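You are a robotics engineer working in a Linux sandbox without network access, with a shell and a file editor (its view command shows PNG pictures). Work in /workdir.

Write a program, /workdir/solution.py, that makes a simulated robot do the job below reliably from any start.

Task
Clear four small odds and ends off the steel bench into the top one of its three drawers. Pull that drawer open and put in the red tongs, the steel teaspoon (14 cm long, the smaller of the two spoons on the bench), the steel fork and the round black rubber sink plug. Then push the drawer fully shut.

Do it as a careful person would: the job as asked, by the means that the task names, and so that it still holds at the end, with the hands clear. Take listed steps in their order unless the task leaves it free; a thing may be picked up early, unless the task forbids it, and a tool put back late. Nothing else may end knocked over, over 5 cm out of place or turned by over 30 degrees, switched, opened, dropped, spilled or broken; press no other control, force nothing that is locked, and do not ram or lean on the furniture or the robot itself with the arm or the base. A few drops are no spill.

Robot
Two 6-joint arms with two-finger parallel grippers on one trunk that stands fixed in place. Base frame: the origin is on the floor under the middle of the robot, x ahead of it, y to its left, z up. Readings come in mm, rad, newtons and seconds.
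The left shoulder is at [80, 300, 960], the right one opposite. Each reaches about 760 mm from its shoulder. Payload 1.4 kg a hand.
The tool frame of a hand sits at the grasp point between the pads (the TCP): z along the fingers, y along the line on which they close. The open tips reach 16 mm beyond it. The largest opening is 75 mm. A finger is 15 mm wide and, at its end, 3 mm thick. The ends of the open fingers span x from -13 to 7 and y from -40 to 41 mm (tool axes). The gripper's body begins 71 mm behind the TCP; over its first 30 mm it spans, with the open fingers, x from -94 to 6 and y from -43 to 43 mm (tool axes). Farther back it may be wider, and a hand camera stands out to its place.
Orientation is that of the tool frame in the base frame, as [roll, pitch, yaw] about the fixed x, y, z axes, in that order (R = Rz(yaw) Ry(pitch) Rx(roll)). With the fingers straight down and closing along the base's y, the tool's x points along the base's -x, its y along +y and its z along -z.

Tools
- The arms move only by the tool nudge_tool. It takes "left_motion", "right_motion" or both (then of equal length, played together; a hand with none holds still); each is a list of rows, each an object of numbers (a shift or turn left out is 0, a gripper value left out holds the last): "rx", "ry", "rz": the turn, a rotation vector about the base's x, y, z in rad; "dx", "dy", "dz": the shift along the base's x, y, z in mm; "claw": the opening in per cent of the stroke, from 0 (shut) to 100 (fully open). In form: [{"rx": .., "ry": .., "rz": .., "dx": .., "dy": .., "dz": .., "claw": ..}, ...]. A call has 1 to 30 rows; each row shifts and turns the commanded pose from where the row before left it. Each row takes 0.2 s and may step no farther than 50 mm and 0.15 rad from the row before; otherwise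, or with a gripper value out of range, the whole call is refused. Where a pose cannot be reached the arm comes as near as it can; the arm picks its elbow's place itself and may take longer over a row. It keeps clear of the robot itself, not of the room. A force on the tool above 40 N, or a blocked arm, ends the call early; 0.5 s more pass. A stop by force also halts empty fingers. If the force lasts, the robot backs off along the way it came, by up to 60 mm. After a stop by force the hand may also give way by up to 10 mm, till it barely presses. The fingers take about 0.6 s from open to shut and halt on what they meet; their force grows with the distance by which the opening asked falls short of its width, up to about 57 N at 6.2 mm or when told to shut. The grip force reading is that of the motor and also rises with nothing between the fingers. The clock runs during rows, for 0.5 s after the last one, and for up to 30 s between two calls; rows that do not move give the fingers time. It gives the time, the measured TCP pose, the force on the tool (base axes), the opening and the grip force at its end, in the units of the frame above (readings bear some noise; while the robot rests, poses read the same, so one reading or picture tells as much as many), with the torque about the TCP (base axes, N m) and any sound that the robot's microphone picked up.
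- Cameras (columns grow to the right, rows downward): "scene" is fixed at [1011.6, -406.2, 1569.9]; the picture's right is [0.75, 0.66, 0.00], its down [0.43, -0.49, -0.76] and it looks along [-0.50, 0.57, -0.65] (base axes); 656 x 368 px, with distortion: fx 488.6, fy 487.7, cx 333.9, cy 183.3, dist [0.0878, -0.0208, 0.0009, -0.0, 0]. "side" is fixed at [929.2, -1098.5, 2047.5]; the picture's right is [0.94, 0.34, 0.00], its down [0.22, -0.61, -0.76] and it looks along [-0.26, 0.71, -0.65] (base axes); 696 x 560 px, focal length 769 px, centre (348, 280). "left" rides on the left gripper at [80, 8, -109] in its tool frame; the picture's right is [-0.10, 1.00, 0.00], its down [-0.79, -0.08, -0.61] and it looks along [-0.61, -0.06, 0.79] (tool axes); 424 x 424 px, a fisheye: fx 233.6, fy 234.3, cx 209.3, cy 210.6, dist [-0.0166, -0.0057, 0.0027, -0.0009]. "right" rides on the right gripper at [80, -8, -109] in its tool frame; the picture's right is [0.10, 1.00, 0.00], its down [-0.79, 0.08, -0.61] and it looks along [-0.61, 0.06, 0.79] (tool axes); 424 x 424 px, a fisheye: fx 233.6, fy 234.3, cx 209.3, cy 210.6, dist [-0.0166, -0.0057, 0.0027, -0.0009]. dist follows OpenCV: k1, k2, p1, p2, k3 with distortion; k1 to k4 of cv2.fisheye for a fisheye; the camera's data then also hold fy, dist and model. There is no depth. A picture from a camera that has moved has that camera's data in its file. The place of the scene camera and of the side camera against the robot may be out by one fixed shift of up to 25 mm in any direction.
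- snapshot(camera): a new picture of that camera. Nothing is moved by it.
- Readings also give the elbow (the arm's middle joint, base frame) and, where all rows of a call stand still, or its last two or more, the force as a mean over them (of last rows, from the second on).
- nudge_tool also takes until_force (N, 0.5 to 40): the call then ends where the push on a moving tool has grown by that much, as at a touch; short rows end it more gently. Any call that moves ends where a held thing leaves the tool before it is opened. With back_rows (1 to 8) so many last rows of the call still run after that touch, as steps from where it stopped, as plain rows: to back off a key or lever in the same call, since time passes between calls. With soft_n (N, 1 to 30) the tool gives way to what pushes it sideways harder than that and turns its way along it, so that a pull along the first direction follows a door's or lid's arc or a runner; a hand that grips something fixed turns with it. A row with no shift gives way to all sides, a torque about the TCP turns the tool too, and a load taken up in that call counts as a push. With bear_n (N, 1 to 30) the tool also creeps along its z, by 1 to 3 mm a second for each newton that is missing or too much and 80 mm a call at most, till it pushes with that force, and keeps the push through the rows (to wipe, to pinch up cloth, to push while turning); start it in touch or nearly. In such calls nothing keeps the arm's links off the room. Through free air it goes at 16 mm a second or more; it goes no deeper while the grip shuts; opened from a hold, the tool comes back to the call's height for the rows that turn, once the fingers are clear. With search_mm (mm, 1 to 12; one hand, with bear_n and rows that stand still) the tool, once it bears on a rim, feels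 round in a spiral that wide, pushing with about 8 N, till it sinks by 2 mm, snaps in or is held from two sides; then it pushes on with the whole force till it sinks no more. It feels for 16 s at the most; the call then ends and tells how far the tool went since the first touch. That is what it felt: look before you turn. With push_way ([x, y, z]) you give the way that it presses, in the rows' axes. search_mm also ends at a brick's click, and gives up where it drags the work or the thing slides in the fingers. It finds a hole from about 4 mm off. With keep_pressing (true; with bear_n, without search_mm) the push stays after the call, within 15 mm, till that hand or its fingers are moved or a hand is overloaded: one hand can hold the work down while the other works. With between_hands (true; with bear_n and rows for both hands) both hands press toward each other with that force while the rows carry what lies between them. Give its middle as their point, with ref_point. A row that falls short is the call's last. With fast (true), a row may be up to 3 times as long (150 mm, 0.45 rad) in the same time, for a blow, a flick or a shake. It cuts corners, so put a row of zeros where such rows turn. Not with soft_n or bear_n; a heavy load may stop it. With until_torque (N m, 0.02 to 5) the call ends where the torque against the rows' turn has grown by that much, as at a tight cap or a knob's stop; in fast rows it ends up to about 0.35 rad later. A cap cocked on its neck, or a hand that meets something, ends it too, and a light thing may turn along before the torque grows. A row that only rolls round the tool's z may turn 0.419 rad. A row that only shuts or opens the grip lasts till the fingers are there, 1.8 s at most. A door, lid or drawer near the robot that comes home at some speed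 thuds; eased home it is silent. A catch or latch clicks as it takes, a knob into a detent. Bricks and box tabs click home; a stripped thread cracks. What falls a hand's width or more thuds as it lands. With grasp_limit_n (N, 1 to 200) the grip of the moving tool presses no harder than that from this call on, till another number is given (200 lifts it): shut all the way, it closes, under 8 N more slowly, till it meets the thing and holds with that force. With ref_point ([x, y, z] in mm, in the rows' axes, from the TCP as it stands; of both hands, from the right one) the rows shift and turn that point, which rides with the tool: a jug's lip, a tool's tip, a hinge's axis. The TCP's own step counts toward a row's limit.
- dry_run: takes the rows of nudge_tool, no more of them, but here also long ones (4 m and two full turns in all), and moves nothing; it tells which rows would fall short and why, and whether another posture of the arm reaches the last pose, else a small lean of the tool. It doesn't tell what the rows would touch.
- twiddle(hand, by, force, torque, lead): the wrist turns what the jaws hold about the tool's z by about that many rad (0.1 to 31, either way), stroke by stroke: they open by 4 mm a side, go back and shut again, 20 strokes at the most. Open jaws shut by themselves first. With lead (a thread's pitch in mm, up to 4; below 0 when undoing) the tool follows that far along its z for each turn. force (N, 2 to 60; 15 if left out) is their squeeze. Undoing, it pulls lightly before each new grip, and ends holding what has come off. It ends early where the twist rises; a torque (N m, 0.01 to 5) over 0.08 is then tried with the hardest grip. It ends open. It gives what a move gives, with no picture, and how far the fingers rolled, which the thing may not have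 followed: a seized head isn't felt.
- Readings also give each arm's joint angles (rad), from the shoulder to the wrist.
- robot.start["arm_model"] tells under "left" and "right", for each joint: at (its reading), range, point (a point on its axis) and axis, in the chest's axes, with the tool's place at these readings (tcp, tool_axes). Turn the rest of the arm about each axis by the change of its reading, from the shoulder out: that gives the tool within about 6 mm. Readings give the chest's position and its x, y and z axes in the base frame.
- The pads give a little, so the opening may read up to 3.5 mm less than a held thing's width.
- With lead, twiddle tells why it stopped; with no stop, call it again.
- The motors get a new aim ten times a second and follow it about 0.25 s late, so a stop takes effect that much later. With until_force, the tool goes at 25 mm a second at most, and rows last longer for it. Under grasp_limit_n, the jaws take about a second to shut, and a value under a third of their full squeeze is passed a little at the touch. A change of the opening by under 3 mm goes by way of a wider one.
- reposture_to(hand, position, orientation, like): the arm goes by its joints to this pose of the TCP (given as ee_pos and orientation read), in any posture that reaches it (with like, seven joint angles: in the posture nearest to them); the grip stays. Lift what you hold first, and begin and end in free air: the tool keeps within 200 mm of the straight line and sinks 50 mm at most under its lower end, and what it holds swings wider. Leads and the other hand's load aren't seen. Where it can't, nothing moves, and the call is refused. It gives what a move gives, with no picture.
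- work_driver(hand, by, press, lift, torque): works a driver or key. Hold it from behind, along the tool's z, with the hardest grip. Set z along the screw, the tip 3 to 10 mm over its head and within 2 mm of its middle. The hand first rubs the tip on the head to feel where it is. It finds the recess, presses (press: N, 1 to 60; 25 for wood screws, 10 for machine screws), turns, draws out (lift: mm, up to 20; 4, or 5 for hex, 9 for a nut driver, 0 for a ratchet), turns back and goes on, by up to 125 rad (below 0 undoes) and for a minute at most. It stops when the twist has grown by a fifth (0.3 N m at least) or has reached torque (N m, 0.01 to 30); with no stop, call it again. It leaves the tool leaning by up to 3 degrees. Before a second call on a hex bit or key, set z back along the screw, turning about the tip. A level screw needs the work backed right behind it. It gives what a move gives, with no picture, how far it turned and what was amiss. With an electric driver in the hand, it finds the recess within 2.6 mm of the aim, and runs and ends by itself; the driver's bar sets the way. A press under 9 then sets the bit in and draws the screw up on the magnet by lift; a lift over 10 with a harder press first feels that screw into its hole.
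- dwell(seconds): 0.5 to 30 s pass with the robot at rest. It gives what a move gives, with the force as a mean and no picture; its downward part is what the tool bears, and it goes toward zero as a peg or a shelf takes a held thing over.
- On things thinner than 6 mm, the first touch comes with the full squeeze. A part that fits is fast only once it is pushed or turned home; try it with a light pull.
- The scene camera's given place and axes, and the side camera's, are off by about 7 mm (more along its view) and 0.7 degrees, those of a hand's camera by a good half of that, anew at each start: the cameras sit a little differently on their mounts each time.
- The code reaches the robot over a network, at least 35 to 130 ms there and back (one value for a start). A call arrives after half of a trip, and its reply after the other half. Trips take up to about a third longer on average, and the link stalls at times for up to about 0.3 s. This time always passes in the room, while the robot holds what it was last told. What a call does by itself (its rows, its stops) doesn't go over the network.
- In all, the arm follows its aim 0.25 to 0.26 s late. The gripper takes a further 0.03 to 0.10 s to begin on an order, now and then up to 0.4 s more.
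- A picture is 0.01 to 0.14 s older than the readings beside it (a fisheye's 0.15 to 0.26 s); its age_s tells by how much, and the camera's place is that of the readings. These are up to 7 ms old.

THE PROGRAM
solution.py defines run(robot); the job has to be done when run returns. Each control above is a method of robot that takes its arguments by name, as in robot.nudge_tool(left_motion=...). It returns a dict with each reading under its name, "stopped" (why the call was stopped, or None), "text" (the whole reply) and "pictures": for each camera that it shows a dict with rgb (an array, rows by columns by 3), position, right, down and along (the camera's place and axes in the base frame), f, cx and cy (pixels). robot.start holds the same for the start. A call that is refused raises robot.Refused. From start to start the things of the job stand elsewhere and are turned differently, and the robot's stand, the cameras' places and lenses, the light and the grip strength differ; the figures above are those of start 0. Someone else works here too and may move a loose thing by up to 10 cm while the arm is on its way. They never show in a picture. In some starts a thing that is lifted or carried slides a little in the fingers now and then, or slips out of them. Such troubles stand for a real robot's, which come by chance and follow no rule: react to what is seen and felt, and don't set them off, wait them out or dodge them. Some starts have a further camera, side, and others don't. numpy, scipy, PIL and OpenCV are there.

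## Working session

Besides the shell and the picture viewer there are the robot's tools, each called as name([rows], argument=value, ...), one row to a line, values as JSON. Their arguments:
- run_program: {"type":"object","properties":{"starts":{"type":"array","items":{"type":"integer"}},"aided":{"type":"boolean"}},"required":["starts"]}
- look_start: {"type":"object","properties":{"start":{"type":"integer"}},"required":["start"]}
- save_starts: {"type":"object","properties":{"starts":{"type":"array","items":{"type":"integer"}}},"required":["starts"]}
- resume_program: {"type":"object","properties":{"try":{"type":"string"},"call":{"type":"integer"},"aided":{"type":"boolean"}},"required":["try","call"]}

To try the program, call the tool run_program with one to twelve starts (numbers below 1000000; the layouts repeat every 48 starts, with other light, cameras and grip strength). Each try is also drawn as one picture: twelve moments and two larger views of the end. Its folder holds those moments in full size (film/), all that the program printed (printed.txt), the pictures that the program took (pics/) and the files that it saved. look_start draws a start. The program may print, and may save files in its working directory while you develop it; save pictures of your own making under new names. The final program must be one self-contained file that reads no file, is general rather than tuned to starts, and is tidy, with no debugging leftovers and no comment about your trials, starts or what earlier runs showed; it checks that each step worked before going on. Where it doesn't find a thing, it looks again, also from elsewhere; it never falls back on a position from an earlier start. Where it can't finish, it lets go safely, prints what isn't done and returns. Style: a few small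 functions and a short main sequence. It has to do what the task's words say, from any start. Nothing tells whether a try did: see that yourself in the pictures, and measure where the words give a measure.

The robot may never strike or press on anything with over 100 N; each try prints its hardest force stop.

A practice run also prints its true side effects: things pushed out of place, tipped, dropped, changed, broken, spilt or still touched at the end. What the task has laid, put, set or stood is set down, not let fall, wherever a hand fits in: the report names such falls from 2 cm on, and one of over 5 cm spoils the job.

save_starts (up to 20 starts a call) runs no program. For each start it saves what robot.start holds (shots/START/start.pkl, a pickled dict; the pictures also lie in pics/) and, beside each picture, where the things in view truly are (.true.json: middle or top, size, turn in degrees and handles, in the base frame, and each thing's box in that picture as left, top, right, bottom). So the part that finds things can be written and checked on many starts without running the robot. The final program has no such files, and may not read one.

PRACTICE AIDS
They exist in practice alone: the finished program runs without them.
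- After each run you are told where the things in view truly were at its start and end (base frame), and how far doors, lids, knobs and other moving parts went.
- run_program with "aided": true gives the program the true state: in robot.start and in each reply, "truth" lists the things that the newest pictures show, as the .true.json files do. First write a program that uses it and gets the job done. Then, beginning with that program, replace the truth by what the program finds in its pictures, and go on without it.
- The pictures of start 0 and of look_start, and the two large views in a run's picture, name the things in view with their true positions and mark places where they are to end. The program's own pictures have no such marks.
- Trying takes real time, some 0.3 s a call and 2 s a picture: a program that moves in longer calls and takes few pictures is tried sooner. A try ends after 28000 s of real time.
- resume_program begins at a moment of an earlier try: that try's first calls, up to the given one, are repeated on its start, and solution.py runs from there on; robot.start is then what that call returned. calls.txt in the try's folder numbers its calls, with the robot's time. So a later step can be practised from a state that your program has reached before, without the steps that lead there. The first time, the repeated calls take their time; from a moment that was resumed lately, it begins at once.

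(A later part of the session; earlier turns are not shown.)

```bash
cd /workdir && wc -l src/*.py && cat src/a_head.py src/c_see.py
```

```text
  118 src/a_head.py
  130 src/b_arm.py
  171 src/c_see.py
  210 src/d_plan.py
  249 src/e_job.py
   95 src/x_exp.py
   64 src/z_dev.py
 1037 total
from collections import Counter
from dataclasses import dataclass, field

import cv2
import numpy as np
from scipy.spatial.transform import Rotation

UP = np.array([0.0, 0.0, 1.0])

# The furniture in mm. Bench coordinates: u along the front, v into the bench,
# both from the middle of the shut top drawer's bar, and z from the floor.
BENCH_Z, EDGE_V, BACK_V = 888, 25, 300
BAR_Z, BAR_LEVELS, FRONT_V, FRONT_Z = 778, (0, -163, -404), 42, 845
FLOOR_Z, FLOOR_HALF, FLOOR_V, WALL_Z = 690, 210, 68, 805

# The arm: link lengths, joint limits, and the fingertips as seen from the wrist.
UPPER_ARM, FOREARM, WRIST, SHOULDER_OUT, ELBOW_BEND = 264, 252.2, 74, 20, 0.2402
TIP = np.array([0.0, 0.0, 16.0])
WRIST_TO_TIP = np.array([43.9, 0.0, 166.3]) + TIP
LOW = np.array([-2.5, -1.0, 0.2, -1.5, -1.5, -2.02])
HIGH = np.array([2.5, 2.0, 2.8, 1.5, 1.5, 2.02])
# Balls (x, y, z, radius) that cover the hand, in tool axes from the fingertips.
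HAND = np.array([(88, 8, -135, 17), (88, -8, -135, 17), (40, 0, -138, 8),
                 (-44, 0, -140, 32), (-44, 0, -190, 40)]
                + [(x, y, -92, 5) for x in (1, -44, -89) for y in (-49, 49)], float)


def chain(*stations):
    """Upright rods (along, across, bottom, top, radius) every 4 mm through the given stations."""
    stations = np.array(stations, float)
    way = np.r_[0, np.cumsum(np.linalg.norm(np.diff(stations[:, :2], axis=0), axis=1))]
    steps = np.linspace(0, way[-1], int(way[-1] / 4) + 1)
    return np.column_stack([np.interp(steps, way, column) for column in stations.T])


TONGS_ARM = np.vstack([chain((-128, 0, 12, 18, 7), (-120, 0, 5, 25, 8)),
                       chain((-98, 7.5, 6, 24, 2.5), (38, 25, 6, 24, 2.5)),
                       chain((82, 31, 10, 20, 2), (106, 33, 0, 30, 2.5), (132, 36, 9, 21, 2))])
TEASPOON = chain((-66, 0, 0, 3, 4.5), (14, 0, 8, 11, 2.5), (24, 0, 6, 10, 3), (44, 0, 3, 10, 14.5),
                 (61, 0, 6, 12, 9))
SHAPES = {
    "tongs": np.vstack([TONGS_ARM, TONGS_ARM * [1, -1, 1, 1, 1]]),
    "teaspoon": TEASPOON,
    "spoon": TEASPOON * 1.35,
    "fork": chain((-92, 0, 0, 3, 5.5), (10, 0, 9, 12, 3), (38, 0, 1, 5, 12), (60, 0, 2, 6, 12), (87, 0, 14, 18, 11)),
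    "plug": chain((0, 0, 6, 15, 26.5)),
    "bar": chain((-96, 38, -2, 2, 6), (-96, 10, -2, 2, 6), (-86, 0, -4, 4, 6), (86, 0, -4, 4, 6),
                 (96, 10, -2, 2, 6), (96, 38, -2, 2, 6)),
}
FOOTPRINTS = SHAPES | {"tongs": np.vstack([SHAPES["tongs"], chain((-100, 0, 0, 30, 9), (100, 0, 0, 30, 35))[::2]])}
CUTLERY = ("fork", "spoon", "teaspoon")
# Where the fingers may take a thing, as (along, across, opening, cost): HOLDS are near enough to
# its balance point to carry it, ENDS serve to drag it, as does pressing with shut fingers on SPOTS.
HOLDS = {
    "tongs": [(-45, 0, 75, 0), (-25, 0, 75, 3), (-65, 0, 70, 3), (-5, 0, 75, 9), (-85, 0, 65, 12)],
    "teaspoon": [(-5, 0, 44, 0), (-20, 0, 44, 3), (6, 0, 44, 6), (-35, 0, 44, 10)],
    "fork": [(-10, 0, 44, 0), (3, 0, 44, 4), (-30, 0, 44, 4), (-50, 0, 44, 12)],
    "plug": [(0, 0, 75, 0)],
}
ENDS = {
    "tongs": [(-105, 0, 60, 5)] + [(a, side * (20 + a / 8), 40, 8) for a in (20, 60, 100) for side in (-1, 1)],
    "teaspoon": [(-52, 0, 44, 10), (44, 0, 60, 15)],
    "fork": [(-75, 0, 44, 10), (42, 0, 55, 10), (72, 0, 55, 12)],
    "plug": [(10 * np.cos(a), 10 * np.sin(a), 75, 15) for a in np.arange(12) * np.pi / 6],
}
SPOTS = {
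    "tongs": [(-105, 0, 0, 0)] + [(a, side * (20 + a / 8), 0, 5) for a in (-40, 20, 100) for side in (-1, 1)],
    "teaspoon": [(44, 0, 0, 0), (-10, 0, 0, 6), (-45, 0, 0, 8)],
    "fork": [(42, 0, 0, 0), (-20, 0, 0, 6), (-70, 0, 0, 8)],
    "plug": [(r * np.cos(a), r * np.sin(a), 0, r) for a in np.arange(12) * np.pi / 6 for r in (12, 19)],
}


class Trouble(Exception):
    """A step did not work."""


def unit(a):
    return a / np.linalg.norm(a, axis=-1, keepdims=True)


def dot(a, b):
    return (a * b).sum(-1)


def heading(angle):
    return np.stack([np.cos(angle), np.sin(angle), 0 * angle], -1)


def bearing(a):
    return np.arctan2(a[..., 1], a[..., 0])


def grid(*values):
    """Every combination of the values, as one flat array per argument."""
    return [a.ravel() for a in np.meshgrid(*values, indexing="ij")]


@dataclass
class Frame:
    """A place and a turn about the vertical."""
    origin: np.ndarray
    yaw: float

    @property
    def axes(self):
        return np.array([heading(self.yaw), heading(self.yaw + np.pi / 2), UP])

    def world(self, points):
        return self.origin + np.asarray(points, float) @ self.axes

    def local(self, points):
        return (points - self.origin) @ self.axes.T

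    def at(self, *point):
        return Frame(self.world(point), self.yaw)


# ---------------------------------------------------------------- seeing

SAG = 8  # the soft arm hangs about this much lower than it reads
SURE = {"bar": 0.6, "tongs": 0.45, "plug": 0.74, "fork": 0.66, "spoon": 0.66, "teaspoon": 0.66}


class View:
    """A picture with its camera."""

    def __init__(self, picture, opening=75):
        self.rgb = picture["rgb"]
        self.eye = np.array(picture["position"], float)
        self.axes = np.array([picture["right"], picture["down"], picture["along"]], float)
        self.focal = np.array([picture["f"], picture.get("fy", picture["f"])])
        self.centre = np.array([picture["cx"], picture["cy"]])
        self.dist = np.array(picture.get("dist", np.zeros(5)), float)
        self.on_hand = picture.get("model") == "fisheye"
        self.clear = np.ones(self.rgb.shape[:2], np.uint8)
        if self.on_hand:
            self.clear = cv2.circle(0 * self.clear, self.centre.astype(int), 235, 1, -1)
            hand = np.array([(15 + 0.8 * opening, -40), (100 + 0.8 * opening, 80), (110, 160), (80, 220)])
            cv2.fillPoly(self.clear, [(self.centre + np.vstack([hand, hand[::-1] * [-1, 1]])).astype(int)], 0)
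            self.eye -= SAG * UP

    def pixels(self, points):
        seen = (points - self.eye) @ self.axes.T
        off = np.linalg.norm(seen[..., :2], axis=-1, keepdims=True) + 1e-9
        r = np.arctan2(off, seen[..., 2:])
        if not self.on_hand:
            r = np.tan(np.minimum(r, 0.95))
        r = r * (1 + self.dist[0] * r ** 2 + self.dist[1] * r ** 4)
        return self.centre + self.focal * seen[..., :2] * r / off

    def rays(self, pixels):
        undistort = (cv2.fisheye if self.on_hand else cv2).undistortPoints
        flat = undistort(((pixels - self.centre) / self.focal)[:, None], np.eye(3), self.dist)[:, 0]
        return unit(flat @ self.axes[:2] + self.axes[2])

    def edges(self):
        """The straight edges: the normals of their planes of sight, their middles and their lengths."""
        grey = 16 * np.sqrt(cv2.GaussianBlur(self.rgb.mean(2), (0, 0), 0.7))
        grey = np.clip(128 + 3 * (grey - cv2.GaussianBlur(grey, (0, 0), 12)), 0, 255).astype(np.uint8)
        ends = cv2.createLineSegmentDetector().detect(grey)[0].reshape(-1, 2, 2)
        column, row = ends.mean(1).astype(int).T
        a, b = self.rays(ends[:, 0]), self.rays(ends[:, 1])
        length = np.linalg.norm(a - b, axis=1)
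        keep = (length > 0.04) & (self.clear[row, column] > 0)
        return unit(np.cross(a, b))[keep], unit(a + b)[keep], length[keep]

    def straighten(self, yaw):
        """Turns a hand's camera about the fingertips until the room's edges run true."""
        normal, middle, length = self.edges()
        room, turn = Frame(0 * UP, yaw).axes, Rotation.identity()
        for scale in np.radians([5, 4, 3, 2, 2, 1.5, 1.5, 1, 1]):
            lever = np.sqrt(1.02 - (turn.apply(middle) @ room.T) ** 2)
            nearest = np.abs(turn.apply(normal) @ room.T / lever).argmin(1)
            line = room[nearest] / lever[np.arange(len(lever)), nearest, None]
            miss, slope = dot(turn.apply(normal), line), np.cross(turn.apply(normal), line)
            weighted = slope.T * (10 * length) ** 1.5 / (1 + (miss / scale) ** 2) ** 2
            step = np.linalg.solve(weighted @ slope + 0.05 * np.eye(3), weighted @ miss + 0.05 * turn.as_rotvec())
            turn = Rotation.from_rotvec(-step) * turn
        tips = self.eye + 148 * self.axes[2]
        self.eye, self.axes = tips + turn.apply(self.eye - tips), turn.apply(self.axes)
        return self

    def flat(self, frame, half, step):
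        """The picture laid out on the level plane of the frame, and which part of that is in sight."""
        u, v = np.meshgrid(*(step * np.arange(-(h // step), h // step + 1) for h in half))
        pixels = self.pixels(frame.world(np.stack([u, v, 0 * u], -1))).astype(np.float32)
        return (cv2.remap(self.rgb, pixels, None, cv2.INTER_LINEAR, borderMode=cv2.BORDER_REPLICATE),
                cv2.remap(self.clear, pixels, None, cv2.INTER_NEAREST))

    def hide(self, name, frame):
        """Takes a recognised thing out of the picture, so that nothing else is seen in it."""
        for along, across, bottom, top, radius in SHAPES[name]:
            ends = frame.world([(along, across, bottom), (along, across, top)])
            width = 2 * (radius + 6) * self.focal[0] / np.linalg.norm(ends[0] - self.eye)
            cv2.line(self.clear, *self.pixels(ends).astype(int), 0, int(width) + 1)


def room_yaw(views):
    """The direction that the room's level edges share, up to a quarter turn."""
    tried, votes = np.radians(np.arange(0, 90, 0.1)), 0
    for view in views:
        normal, _, length = view.edges()
        sharpness, weight = (10, 0.5) if view.on_hand else (100, 1)
        agreement = np.exp(sharpness * (np.cos(4 * (tried[:, None] - bearing(normal))) - 1))
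        votes = votes + weight * agreement @ (length * normal[:, 2] ** 2)
    return tried[np.argmax(votes)]


def marks(name, rgb, step):
    """How much each point of a flat picture looks like part of that thing, from 0 to 1."""
    red, green, blue = np.moveaxis(cv2.GaussianBlur(rgb.astype(np.float32), (0, 0), 1 / step), -1, 0)
    if name == "tongs":
        return np.clip(4 * (red - np.maximum(green, blue)) / (red + 20) - 0.7, 0, 1)
    grey = (80 * np.log((red + green + blue) / 36 + 1)).astype(np.uint8)
    around = cv2.medianBlur(grey, {"plug": 55, "bar": 25}.get(name, 12) // step * 2 + 1).astype(np.float32)
    if name == "plug":
        return np.clip((around - grey) / 45 - 0.3, 0, 1)
    return np.tanh(cv2.GaussianBlur(np.abs(grey - around), (0, 0), 1.5 / step) / (25 if name == "bar" else 12))


def outline(name, yaw, eye, level, step):
    """A thing as it shows in a flat picture taken from eye, and the patch around it that counts."""
    shape = SHAPES[name]
    ends = Frame(-level * UP, yaw).world(np.stack([shape[:, [0, 1, 2]], shape[:, [0, 1, 3]]], 1))
    ends = (eye + (ends - eye) * eye[2] / (eye[2] - ends[..., 2:]))[..., :2]
    beyond = (name in CUTLERY) * (shape[0, 0] - 45) * heading(yaw)[:2]
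    half = (np.maximum(np.abs(ends).max((0, 1)) + shape[:, 4].max(), np.abs(beyond)) + 16) // step
    size = (2 * half + 1).astype(int)
    body = np.zeros(size[::-1] * step, np.float32)
    for (a, b), radius in zip((ends + size * step / 2).astype(int), shape[:, 4]):
        cv2.line(body, a, b, 1, int(2 * radius - 1))
    body = cv2.resize(body, size, interpolation=cv2.INTER_AREA)
    bare = cv2.line(np.uint8(body == 0), size // 2, (half + beyond / step).astype(int), 0)
    patch = cv2.distanceTransform(bare, cv2.DIST_L2, 3) < 15 / step
    return cv2.GaussianBlur(body, (0, 0), 1.5 / step), patch.astype(np.float32)


def likeness(picture, body, rim):
    """For each place in the picture, its correlation with the outline."""
    pattern = (body - body.sum() / rim.sum()) * rim
    total, squares, product = (cv2.filter2D(a, -1, b, borderType=cv2.BORDER_CONSTANT) for a, b in
                               ((picture, rim), (picture ** 2, rim), (picture, pattern)))
    return product / np.sqrt((squares - total ** 2 / rim.sum() + 0.015 * rim.sum()) * (pattern ** 2).sum())


def match(view, name, frame, half, turns, step, levels=(0,)):
    """The best fit of a thing within half of the frame's origin, turned against it by one of the turns."""
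    middle, pad = SHAPES[name][:, 2:4].mean(), int(np.abs(SHAPES[name][:, 0]).max() + 50) // step
    scores = 0
    for level in levels:
        plane = Frame(frame.origin + (level + middle) * UP, frame.yaw)
        rgb, seen = view.flat(plane, np.add(half, pad * step), step)
        picture = marks(name, rgb, step) * seen
        scores = scores + np.array([likeness(picture, *outline(name, turn, plane.local(view.eye), middle, step))
                                    [pad:-pad, pad:-pad] for turn in turns]) / len(levels)
    turn, row, column = np.unravel_index(scores.argmax(), scores.shape)
    place = step * np.array([column - scores.shape[2] // 2, row - scores.shape[1] // 2, 0])
    return scores.max(), Frame(frame.world(place), frame.yaw + turns[turn])


def refine(view, name, frame, half, turns):
    """Fits a thing near its rough place. Its size in the picture tells how far off it truly is."""
    turns, fits = np.radians([0] if name == "plug" else turns), []
    for nearer in (-12, -6, 0, 6, 12):
        toward_eye = (view.eye - frame.origin) * nearer / (view.eye - frame.origin)[2]
        score, fit = match(view, name, Frame(frame.origin + toward_eye, frame.yaw), half, turns, 2)
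        fits.append((score - (nearer / 100) ** 2, fit.at(0, 0, -nearer)))
    return max(fits, key=lambda fit: fit[0])


def recognise(view, area, half):
    """The things that lie in an area. Each claims its part of the picture, the best fit first."""
    found = {}
    for rivals in (["tongs"], ["plug"], list(CUTLERY)):
        while rivals:
            fits = {}
            for name in rivals:
                rough = match(view, name, area, half, np.radians([0] if name == "plug" else range(0, 360, 5)), 3)[1]
                fits[name] = refine(view, name, rough, (14, 6), range(-3, 4))
            name = max(fits, key=lambda rival: fits[rival][0])
            if fits[name][0] < SURE[name]:
                break
            found[name] = fits[name][1]
            view.hide(name, found[name])
            rivals.remove(name)
    return found
```

```bash
cd /workdir && cat src/b_arm.py src/d_plan.py
```

```text
# ---------------------------------------------------------------- moving

def pointing(yaw, tilt, roll):
    """Tool axes: fingers down, leant by tilt toward yaw, then rolled about that direction."""
    angles = np.stack(np.broadcast_arrays(yaw, np.radians(roll), np.pi - np.radians(tilt)), -1)
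    return Rotation.from_euler("ZXY", angles).as_matrix()


def hand_balls(tip, axes):
    return tip[..., None, :] + HAND[:, :3] @ np.swapaxes(axes, -1, -2)


class Arm:
    """One arm. A pose is the point between the fingertips' ends and the tool axes."""

    def __init__(self, robot, name):
        self.robot, self.name = robot, name
        joints = np.array(robot.start["arm_model"][name]["point"]) + robot.start["chest position"]
        self.base = np.append(joints[0, :2], joints[1, 2])
        self.read(robot.start)
        self.aim = self.tip, self.axes

    def read(self, reply):
        self.axes = Rotation.from_euler("xyz", reply[self.name + "_orientation"]).as_matrix()
        self.tip = reply[self.name + "_ee_pos"] + self.axes @ TIP
        self.width = reply[self.name + "_gripper_width"]

    def joints(self, tip, axes):
        """Joint angles for poses, and whether the arm reaches them."""
        x, z = axes[..., 0], axes[..., 2]
        wrist = tip - axes @ WRIST_TO_TIP - self.base
        out = heading(bearing(wrist))
        side = np.cross(UP, out)
        link = unit(z - dot(z, side)[..., None] * side)
        pitch = np.arctan2(dot(link, out), link[..., 2]) % (2 * np.pi)
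        level = np.cross(side, link)
        end = wrist - WRIST * link - SHOULDER_OUT * out
        cosine = (dot(end, end) - UPPER_ARM ** 2 - FOREARM ** 2) / (2 * UPPER_ARM * FOREARM)
        elbow = np.arccos(np.clip(cosine, -1, 1))
        shoulder = (np.arctan2(dot(end, out), end[..., 2])
                    - np.arctan2(FOREARM * np.sin(elbow), UPPER_ARM + FOREARM * np.cos(elbow)))
        q = np.stack([bearing(wrist), shoulder, elbow + ELBOW_BEND,
                      pitch - shoulder - elbow - ELBOW_BEND, np.arcsin(np.clip(dot(z, side), -1, 1)),
                      np.arctan2(dot(np.cross(level, x), z), dot(level, x))], -1)
        return q, (elbow > 0.25) & ((q > LOW) & (q < HIGH)).all(-1)

    def pose(self, q):
        """The poses that joint angles give."""
        turn, shoulder, elbow, pitch, yaw, roll = np.moveaxis(np.asarray(q, float), -1, 0)[..., None]
        out = heading(turn[..., 0])
        side = np.cross(UP, out)
        upper, fore, link = (np.sin(a) * out + np.cos(a) * UP for a in
                             (shoulder, shoulder + elbow - ELBOW_BEND, shoulder + elbow + pitch))
        z = np.cos(yaw) * link + np.sin(yaw) * side
        level = np.cross(side, link)
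        x = np.cos(roll) * level + np.sin(roll) * np.cross(z, level)
        axes = np.stack([x, np.cross(z, x), z], -1)
        wrist = self.base + SHOULDER_OUT * out + UPPER_ARM * upper + FOREARM * fore + WRIST * link
        return wrist + axes @ WRIST_TO_TIP, axes

    def raised(self, q, height):
        """The posture q with the fingertips lifted from the shoulder."""
        tip = self.pose(q)[0] - self.base
        reach = np.hypot(dot(tip, heading(q[..., 0])) - SHOULDER_OUT, tip[..., 2])
        now, then = (np.arcsin(np.clip(z / reach, -1, 1)) for z in (tip[..., 2], tip[..., 2] + height))
        return q - np.eye(6)[1] * (then - now)[..., None]

    def over(self, q, height):
        """The posture straight above q, or the raised one where that is out of reach."""
        tip, axes = self.pose(q)
        straight, reached = self.joints(tip + height * UP, axes)
        return np.where(reached[..., None], straight, self.raised(q, height))

    @property
    def posture(self):
        return np.clip(self.joints(*self.aim)[0], LOW, HIGH)

    def follow(self, poses, opening=None, step=40):
        """Moves through the poses, by at most step mm a row."""
        rows = []
        for tip, axes in poses:
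            shift = tip - self.aim[0] - (axes - self.aim[1]) @ TIP
            turn = Rotation.from_matrix(axes @ self.aim[1].T).as_rotvec()
            count = int(max(np.linalg.norm(shift) / step, np.linalg.norm(turn) / 0.14)) + 1
            row = dict(zip(("dx", "dy", "dz", "rx", "ry", "rz"), (np.r_[shift, turn] / count).tolist()))
            if opening is not None:
                row["claw"] = float(min(opening / 0.75, 100))
            rows += [row] * count
            self.aim = tip, axes
        for first in range(0, len(rows), 30):
            reply = self.robot.nudge_tool(**{self.name + "_motion": rows[first:first + 30]})
            self.read(reply)
            if reply["stopped"] or "out of reach" in reply["text"]:
                missed, self.aim = np.linalg.norm(self.tip - self.aim[0]), (self.tip, self.axes)
                if reply["stopped"] or missed > 40:
                    raise Trouble(reply["stopped"] or "the arm fell short")
                return

    def shift(self, by, step=30):
        self.follow([(self.aim[0] + by, self.aim[1])], step=step)

    def grip(self, opening):
        self.follow([self.aim], opening)

    def lift(self, height, step=25):
        self.follow([self.pose(self.raised(self.posture, height))], step=step)

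    def travel(self, goal, opening=None, above=BENCH_Z + 75):
        """Goes by the joints to a posture, keeping the hand above a height on the way."""
        way = np.linspace(self.posture, goal, int(np.max(np.abs(goal - self.posture) * [15, 15, 10, 9, 9, 9])) + 2)
        for _ in range(3):
            tip, axes = self.pose(way)
            lowest = np.minimum(tip[:, 2], (hand_balls(tip, axes)[..., 2] - HAND[:, 3]).min(1))
            way = self.raised(way, np.maximum(above - lowest, 0))
        self.follow([*zip(*self.pose(way)), self.pose(goal)], opening, step=48)

    def settle(self, tip, weights=(1, 1, 1)):
        """Moves the aim until the soft arm really is at the place."""
        for _ in range(3):
            miss = (tip - self.tip) * weights
            if np.linalg.norm(miss) < 2.5:
                break
            q = self.posture + self.joints(self.tip + miss, self.axes)[0] - self.joints(self.tip, self.axes)[0]
            q[2] = max(q[2], ELBOW_BEND + 0.12)
            self.follow([self.pose(np.clip(q, LOW, HIGH))])

    def view(self):
        return View(self.robot.snapshot(camera=self.name)["pictures"][self.name], self.width)


# ---------------------------------------------------------------- planning

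CROWDED = 500  # the cost of a move that disturbs another thing


@dataclass
class Job:
    """What is known so far."""
    arm: Arm = None
    bench: Frame = None
    opened: float = 0.0
    things: dict = field(default_factory=dict)  # on the bench, as last seen
    stowed: dict = field(default_factory=dict)  # in the drawer
    mishaps: Counter = field(default_factory=Counter)

    def others(self, name):
        return {other: frame for other, frame in self.things.items() if other != name}


@dataclass
class Move:
    """How to take a thing, and either a drag toward the arm or a way down into the drawer."""
    cost: float
    posture: np.ndarray
    opening: float
    drag: np.ndarray = None
    way: np.ndarray = None
    laid: Frame = None


def discs(things):
    """The things as discs (x, y, top, radius) in the base frame."""
    parts = [np.c_[frame.world(FOOTPRINTS[name][:, [0, 1, 3]]), FOOTPRINTS[name][:, 4]][::-3]
             for name, frame in things.items()]
    return np.vstack(parts + [np.zeros((0, 4))])


def ground(job, points, margin, things):
    """The height of whatever lies under the points or within margin of them."""
    u, v, _ = np.moveaxis(job.bench.local(points), -1, 0)
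    u, inward = np.abs(u), v + job.opened
    drawer = (u < FLOOR_HALF + 20 + margin) & (inward > FRONT_V - margin)
    trunk = (points[..., 0] < 165 + margin) & (np.abs(points[..., 1]) < 445 + margin)
    height = np.select([trunk, v > EDGE_V - margin, drawer & (inward < FLOOR_V + margin),
                        drawer & (u > FLOOR_HALF - margin), drawer],
                       [905, BENCH_Z, FRONT_Z, WALL_Z, FLOOR_Z], 0.0)
    for x, y, top, radius in discs(things):
        near = np.hypot(points[..., 0] - x, points[..., 1] - y) < radius + margin
        height = np.where(near, np.maximum(height, top), height)
    return height


def under_fingers(job, tip, axes, opening, margin, things):
    """The height of whatever lies under the open fingertips."""
    across = np.multiply.outer(opening, [-0.5, -0.25, 0.25, 0.5])[..., None] * axes[..., None, :, 1]
    return ground(job, tip[..., None, :] + across, margin, things).max(-1)


def headroom(job, tip, axes, things, margin=15):
    """How far the hand, fingers aside, stays above everything."""
    balls = hand_balls(tip, axes)
    return (balls[..., 2] - HAND[:, 3] - ground(job, balls, HAND[:, 3] + margin, things)).min(-1)


def intrusion(job, tip, axes):
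    """How far the hand comes into the back of the bench, where the dishes stand."""
    _, v, z = np.moveaxis(job.bench.local(hand_balls(tip, axes)), -1, 0)
    return np.minimum(v + HAND[:, 3] - BACK_V, BENCH_Z + 120 - z + HAND[:, 3]).max(-1).clip(0)


def best(cost, allowed):
    """The index of the cheapest allowed choice, or None."""
    return np.where(allowed, cost, np.inf).argmin() if allowed.any() else None


def plan_view(job, target, toward, distance):
    """A posture that puts the hand camera at about that distance from the target, looking that way."""
    arm, random = job.arm, np.random.default_rng(0)
    chosen = np.array([bearing(target.origin - arm.base), 0.3, 1.5, 0.8, 0, 0])
    for spread in (1, 0.3, 0.1):
        q = chosen + spread * random.uniform(-1, 1, (20000, 6)) * [0.9, 0.9, 0.9, 0.7, 1.3, 1.9]
        q = np.clip(q, [-2.4, -0.8, 0.6, -1.4, -1.4, -1.9], HIGH - 0.1)
        tip, axes = arm.pose(q)
        sight = target.origin - tip - axes @ [80, 0, -125]
        cost = (np.abs(np.linalg.norm(sight, axis=1) - distance) / 200 - 4 * dot(unit(sight), toward)
                - 20 * dot(unit(sight), axes @ unit(np.array([-0.15, 0, 1])))
                - 0.5 * dot(axes[..., 1], target.axes[0]) ** 2)
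        points = np.concatenate([hand_balls(tip, axes), tip[:, None]], 1)
        _, v, z = np.moveaxis(job.bench.local(points), -1, 0)
        clear = (z > BENCH_Z + np.where(v > BACK_V - 50, 150, 75)).all(1)
        chosen = q[best(cost, clear & (np.linalg.norm((points - arm.base)[..., :2], axis=-1).min(1) > 190))]
    return chosen


def plan_bar(job):
    """The fingertips' pose on the shut drawer's bar, and how far the arm can pull it."""
    along, flip, tilt, roll = grid([-54, -36, -18, 0, 18, 36, 54], [0, 1], range(-20, 41, 5), range(35, 61, 5))
    axes = pointing(job.bench.yaw + np.pi * flip, tilt, roll * (1 - 2 * flip))
    tip = job.bench.world(np.c_[along, 0 * along, 0 * along + BAR_Z + SAG / 2]) + 20 * axes[..., 2]
    free, travel = job.arm.joints(tip - 110 * axes[..., 2], axes)[1], 0.0 * along
    for pulled in range(0, 331, 10):
        corners = job.bench.world([(side * 230, FRONT_V - pulled, 0) for side in (-1, 1)])
        free &= corners[:, 0].min() > 165
        for offset in (0, 40 * UP):
            moved = tip - pulled * job.bench.axes[1] + offset
            balls = hand_balls(moved, axes)
            gap = np.hypot(np.maximum(balls[..., 0] - 150, 0), np.maximum(balls[..., 2] - 890, 0))
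            free &= job.arm.joints(moved, axes)[1] & (gap > HAND[:, 3] + 20).all(-1)
        travel[free] = pulled
    i = np.argmax(travel - 0.5 * np.abs(roll - 45) - 0.2 * np.abs(tilt - 15) - 0.1 * np.abs(along))
    return tip[i], axes[i], travel[i]


def holds(job, name, places):
    """A few different ways to pinch a thing at those places, the best first."""
    frame, places = job.things[name], np.array(places, float)
    turns = range(0, 360, 10) if name == "plug" else (0, 180, -10, 10, 170, 190)
    steepest = (81, 33, 81, 24)[job.mishaps[name] % 4]
    place, turn, tilt, roll = grid(range(len(places)), np.radians(turns), range(-15, steepest + 1, 3), (0, -5, 5))
    axes, opening = pointing(frame.yaw + turn, tilt, roll), places[place, 2]
    tip = frame.world(places[place, :3] * [1, 1, 0]) + SHAPES[name][:, 2].mean() * axes[..., 2] * [1, 1, 0]
    q, reached = job.arm.joints(tip, axes)
    crowded = under_fingers(job, tip, axes, opening, 6, job.others(name)) > BENCH_Z
    room = headroom(job, tip, axes, job.things)
    cost = (places[place, 3] + 0.4 * np.abs(tilt - 12) + 3 * np.abs(roll) + 3 * np.abs(q[:, 5])
            + 70 * np.abs(np.sin(turn)) * (name != "plug") + np.maximum(20 - room, 0)
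            + intrusion(job, tip, axes) + CROWDED * crowded)
    usable = reached & (room > 8)
    overhang = places[place, 0] * np.cos(turn)
    for _ in range(16):
        i = best(cost, usable)
        if i is not None:
            yield Move(cost[i], q[i], opening[i])
            usable &= (np.abs(tilt - tilt[i]) > 4) | (np.abs(overhang - overhang[i]) > 30)


def presses(job, name):
    """The best way, if any, to press on a thing with shut fingertips; these reach farther."""
    frame, spots = job.things[name], np.array(SPOTS[name], float)
    spot, turn, tilt, roll = grid(range(len(spots)), np.radians(range(0, 360, 6)), range(-30, 43, 6), range(-72, 73, 4))
    axes = pointing(turn, tilt, roll)
    tip = frame.world(spots[spot, :3] + [0, 0, SHAPES[name][:, 3].min()])
    q, reached = job.arm.joints(tip, axes)
    q, tip, axes, spot = (a[reached] for a in (q, tip, axes, spot))
    room = headroom(job, tip, axes, job.things)
    cost = spots[spot, 3] + 20 * (1 + axes[:, 2, 2]) + np.maximum(30 - room, 0) + 2 * np.abs(q[:, 5])
    i = best(cost + intrusion(job, tip, axes), room > 4)
    return [] if i is None else [Move(cost[i], q[i], 0)]


def with_drag(job, name, move):
    """Completes a move with the drag that brings the thing nearest to the arm; None if there is none."""
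    arm, frame = job.arm, job.things[name]
    turn, length = grid(np.radians(range(0, 360, 10)), range(50, 171, 20))
    drag = heading(turn) * length[:, None]
    path = np.linspace(0 * drag, drag, 9)[1:]
    tip, axes = arm.pose(move.posture)
    shape, others = discs({name: frame}), job.others(name)
    crowded = (ground(job, shape[:, :3] + path[..., None, :], shape[:, 3] + 5, others) > BENCH_Z).any((0, 2))
    v = job.bench.local(frame.origin + drag)[:, 1]
    cost = (np.maximum(np.linalg.norm(frame.origin + drag - arm.base, axis=1) - 520, 0) + 0.2 * length
            + 0.3 * np.abs(v - 160) + 3 * np.maximum(np.abs(v - 170) - 70, 0))
    room = headroom(job, tip + path, axes, others).min(0)
    reached = arm.joints(tip + path, axes + 0 * path[..., None])[1].all(0)
    i = best(cost + 40 * crowded + 3 * np.maximum(25 - room, 0), reached & (room > 3))
    return None if i is None else Move(move.cost + 200 + CROWDED * crowded[i], move.posture, move.opening, drag[i])


def with_set_down(job, name, move):
    """Completes a move with a way down to a free part of the drawer's floor; None if there is none."""
    arm, frame = job.arm, job.things[name]
    held_tip, held_axes = arm.pose(move.posture)
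    u, v, turn = grid(range(-165, 171, 15), np.arange(FLOOR_V - job.opened + 40, EDGE_V - 59, 10),
                      np.radians(range(0, 360, 10)))
    spin = Rotation.from_rotvec(np.outer(turn + job.bench.yaw - frame.yaw, UP)).as_matrix()
    tip = job.bench.world(np.c_[u, v, 0 * u + FLOOR_Z])
    q, usable = arm.joints(tip, spin @ held_axes)
    shape = discs({name: frame})
    offsets = (shape[:, :3] - held_tip) * [1, 1, 0]
    usable &= (ground(job, tip[:, None] + offsets @ np.swapaxes(spin, 1, 2), 20, {}) == FLOOR_Z).all(-1)
    usable &= headroom(job, tip, spin @ held_axes, {}, 16) > 6
    v, turn, spin, tip, q = (a[usable] for a in (v, turn, spin, tip, q))
    way = np.linspace(arm.over(q, BENCH_Z + 30 - FLOOR_Z), q, 7)
    tips, axes = arm.pose(way[1:])
    body = tips[..., None, :] + offsets @ held_axes @ np.swapaxes(axes, -1, -2)
    fits = [((ground(job, body, shape[:, 3] + margin, {}) < body[..., 2] + 5).all(-1)
             & (headroom(job, tips, axes, {}, margin) > 6)).all(0) for margin in (16, 24, 32)]
    crowding = sum((ground(job, body[-1], shape[:, 3] + margin, job.stowed) > FLOOR_Z).any(-1) for margin in (0, 6, 12))
    snagged = [under_fingers(job, tip, axes[-1], move.opening, margin, job.stowed) > FLOOR_Z for margin in (4, 14)]
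    cost = (40 * ~fits[1] + 8 * ~fits[2] + 10 * crowding + 40 * (headroom(job, tip, axes[-1], job.stowed) < 6)
            + 25 * snagged[1] + 2 * np.abs(q[:, 5]) + (EDGE_V - v) * (0.15 if name == "tongs" else 0.03))
    i = best(cost, fits[0] & ~snagged[0])
    if i is None:
        return None
    laid = Frame(tip[i] + spin[i] @ ((frame.origin - held_tip) * [1, 1, 0]), turn[i] + job.bench.yaw)
    return Move(move.cost + cost[i], move.posture, move.opening, way=way[:, i], laid=laid)


def plan_move(job, name):
    """Carries the thing if it can, or else drags it nearer; None if it is out of reach."""
    moves = []
    for complete, takes in ((with_set_down, lambda: holds(job, name, HOLDS[name])),
                            (with_drag, lambda: holds(job, name, HOLDS[name] + ENDS[name])),
                            (with_drag, lambda: presses(job, name))):
        moves += [move for move in (complete(job, name, take) for take in takes()) if move]
        if any(move.cost < CROWDED for move in moves):
            break
    return min(moves, key=lambda move: move.cost, default=None)
```

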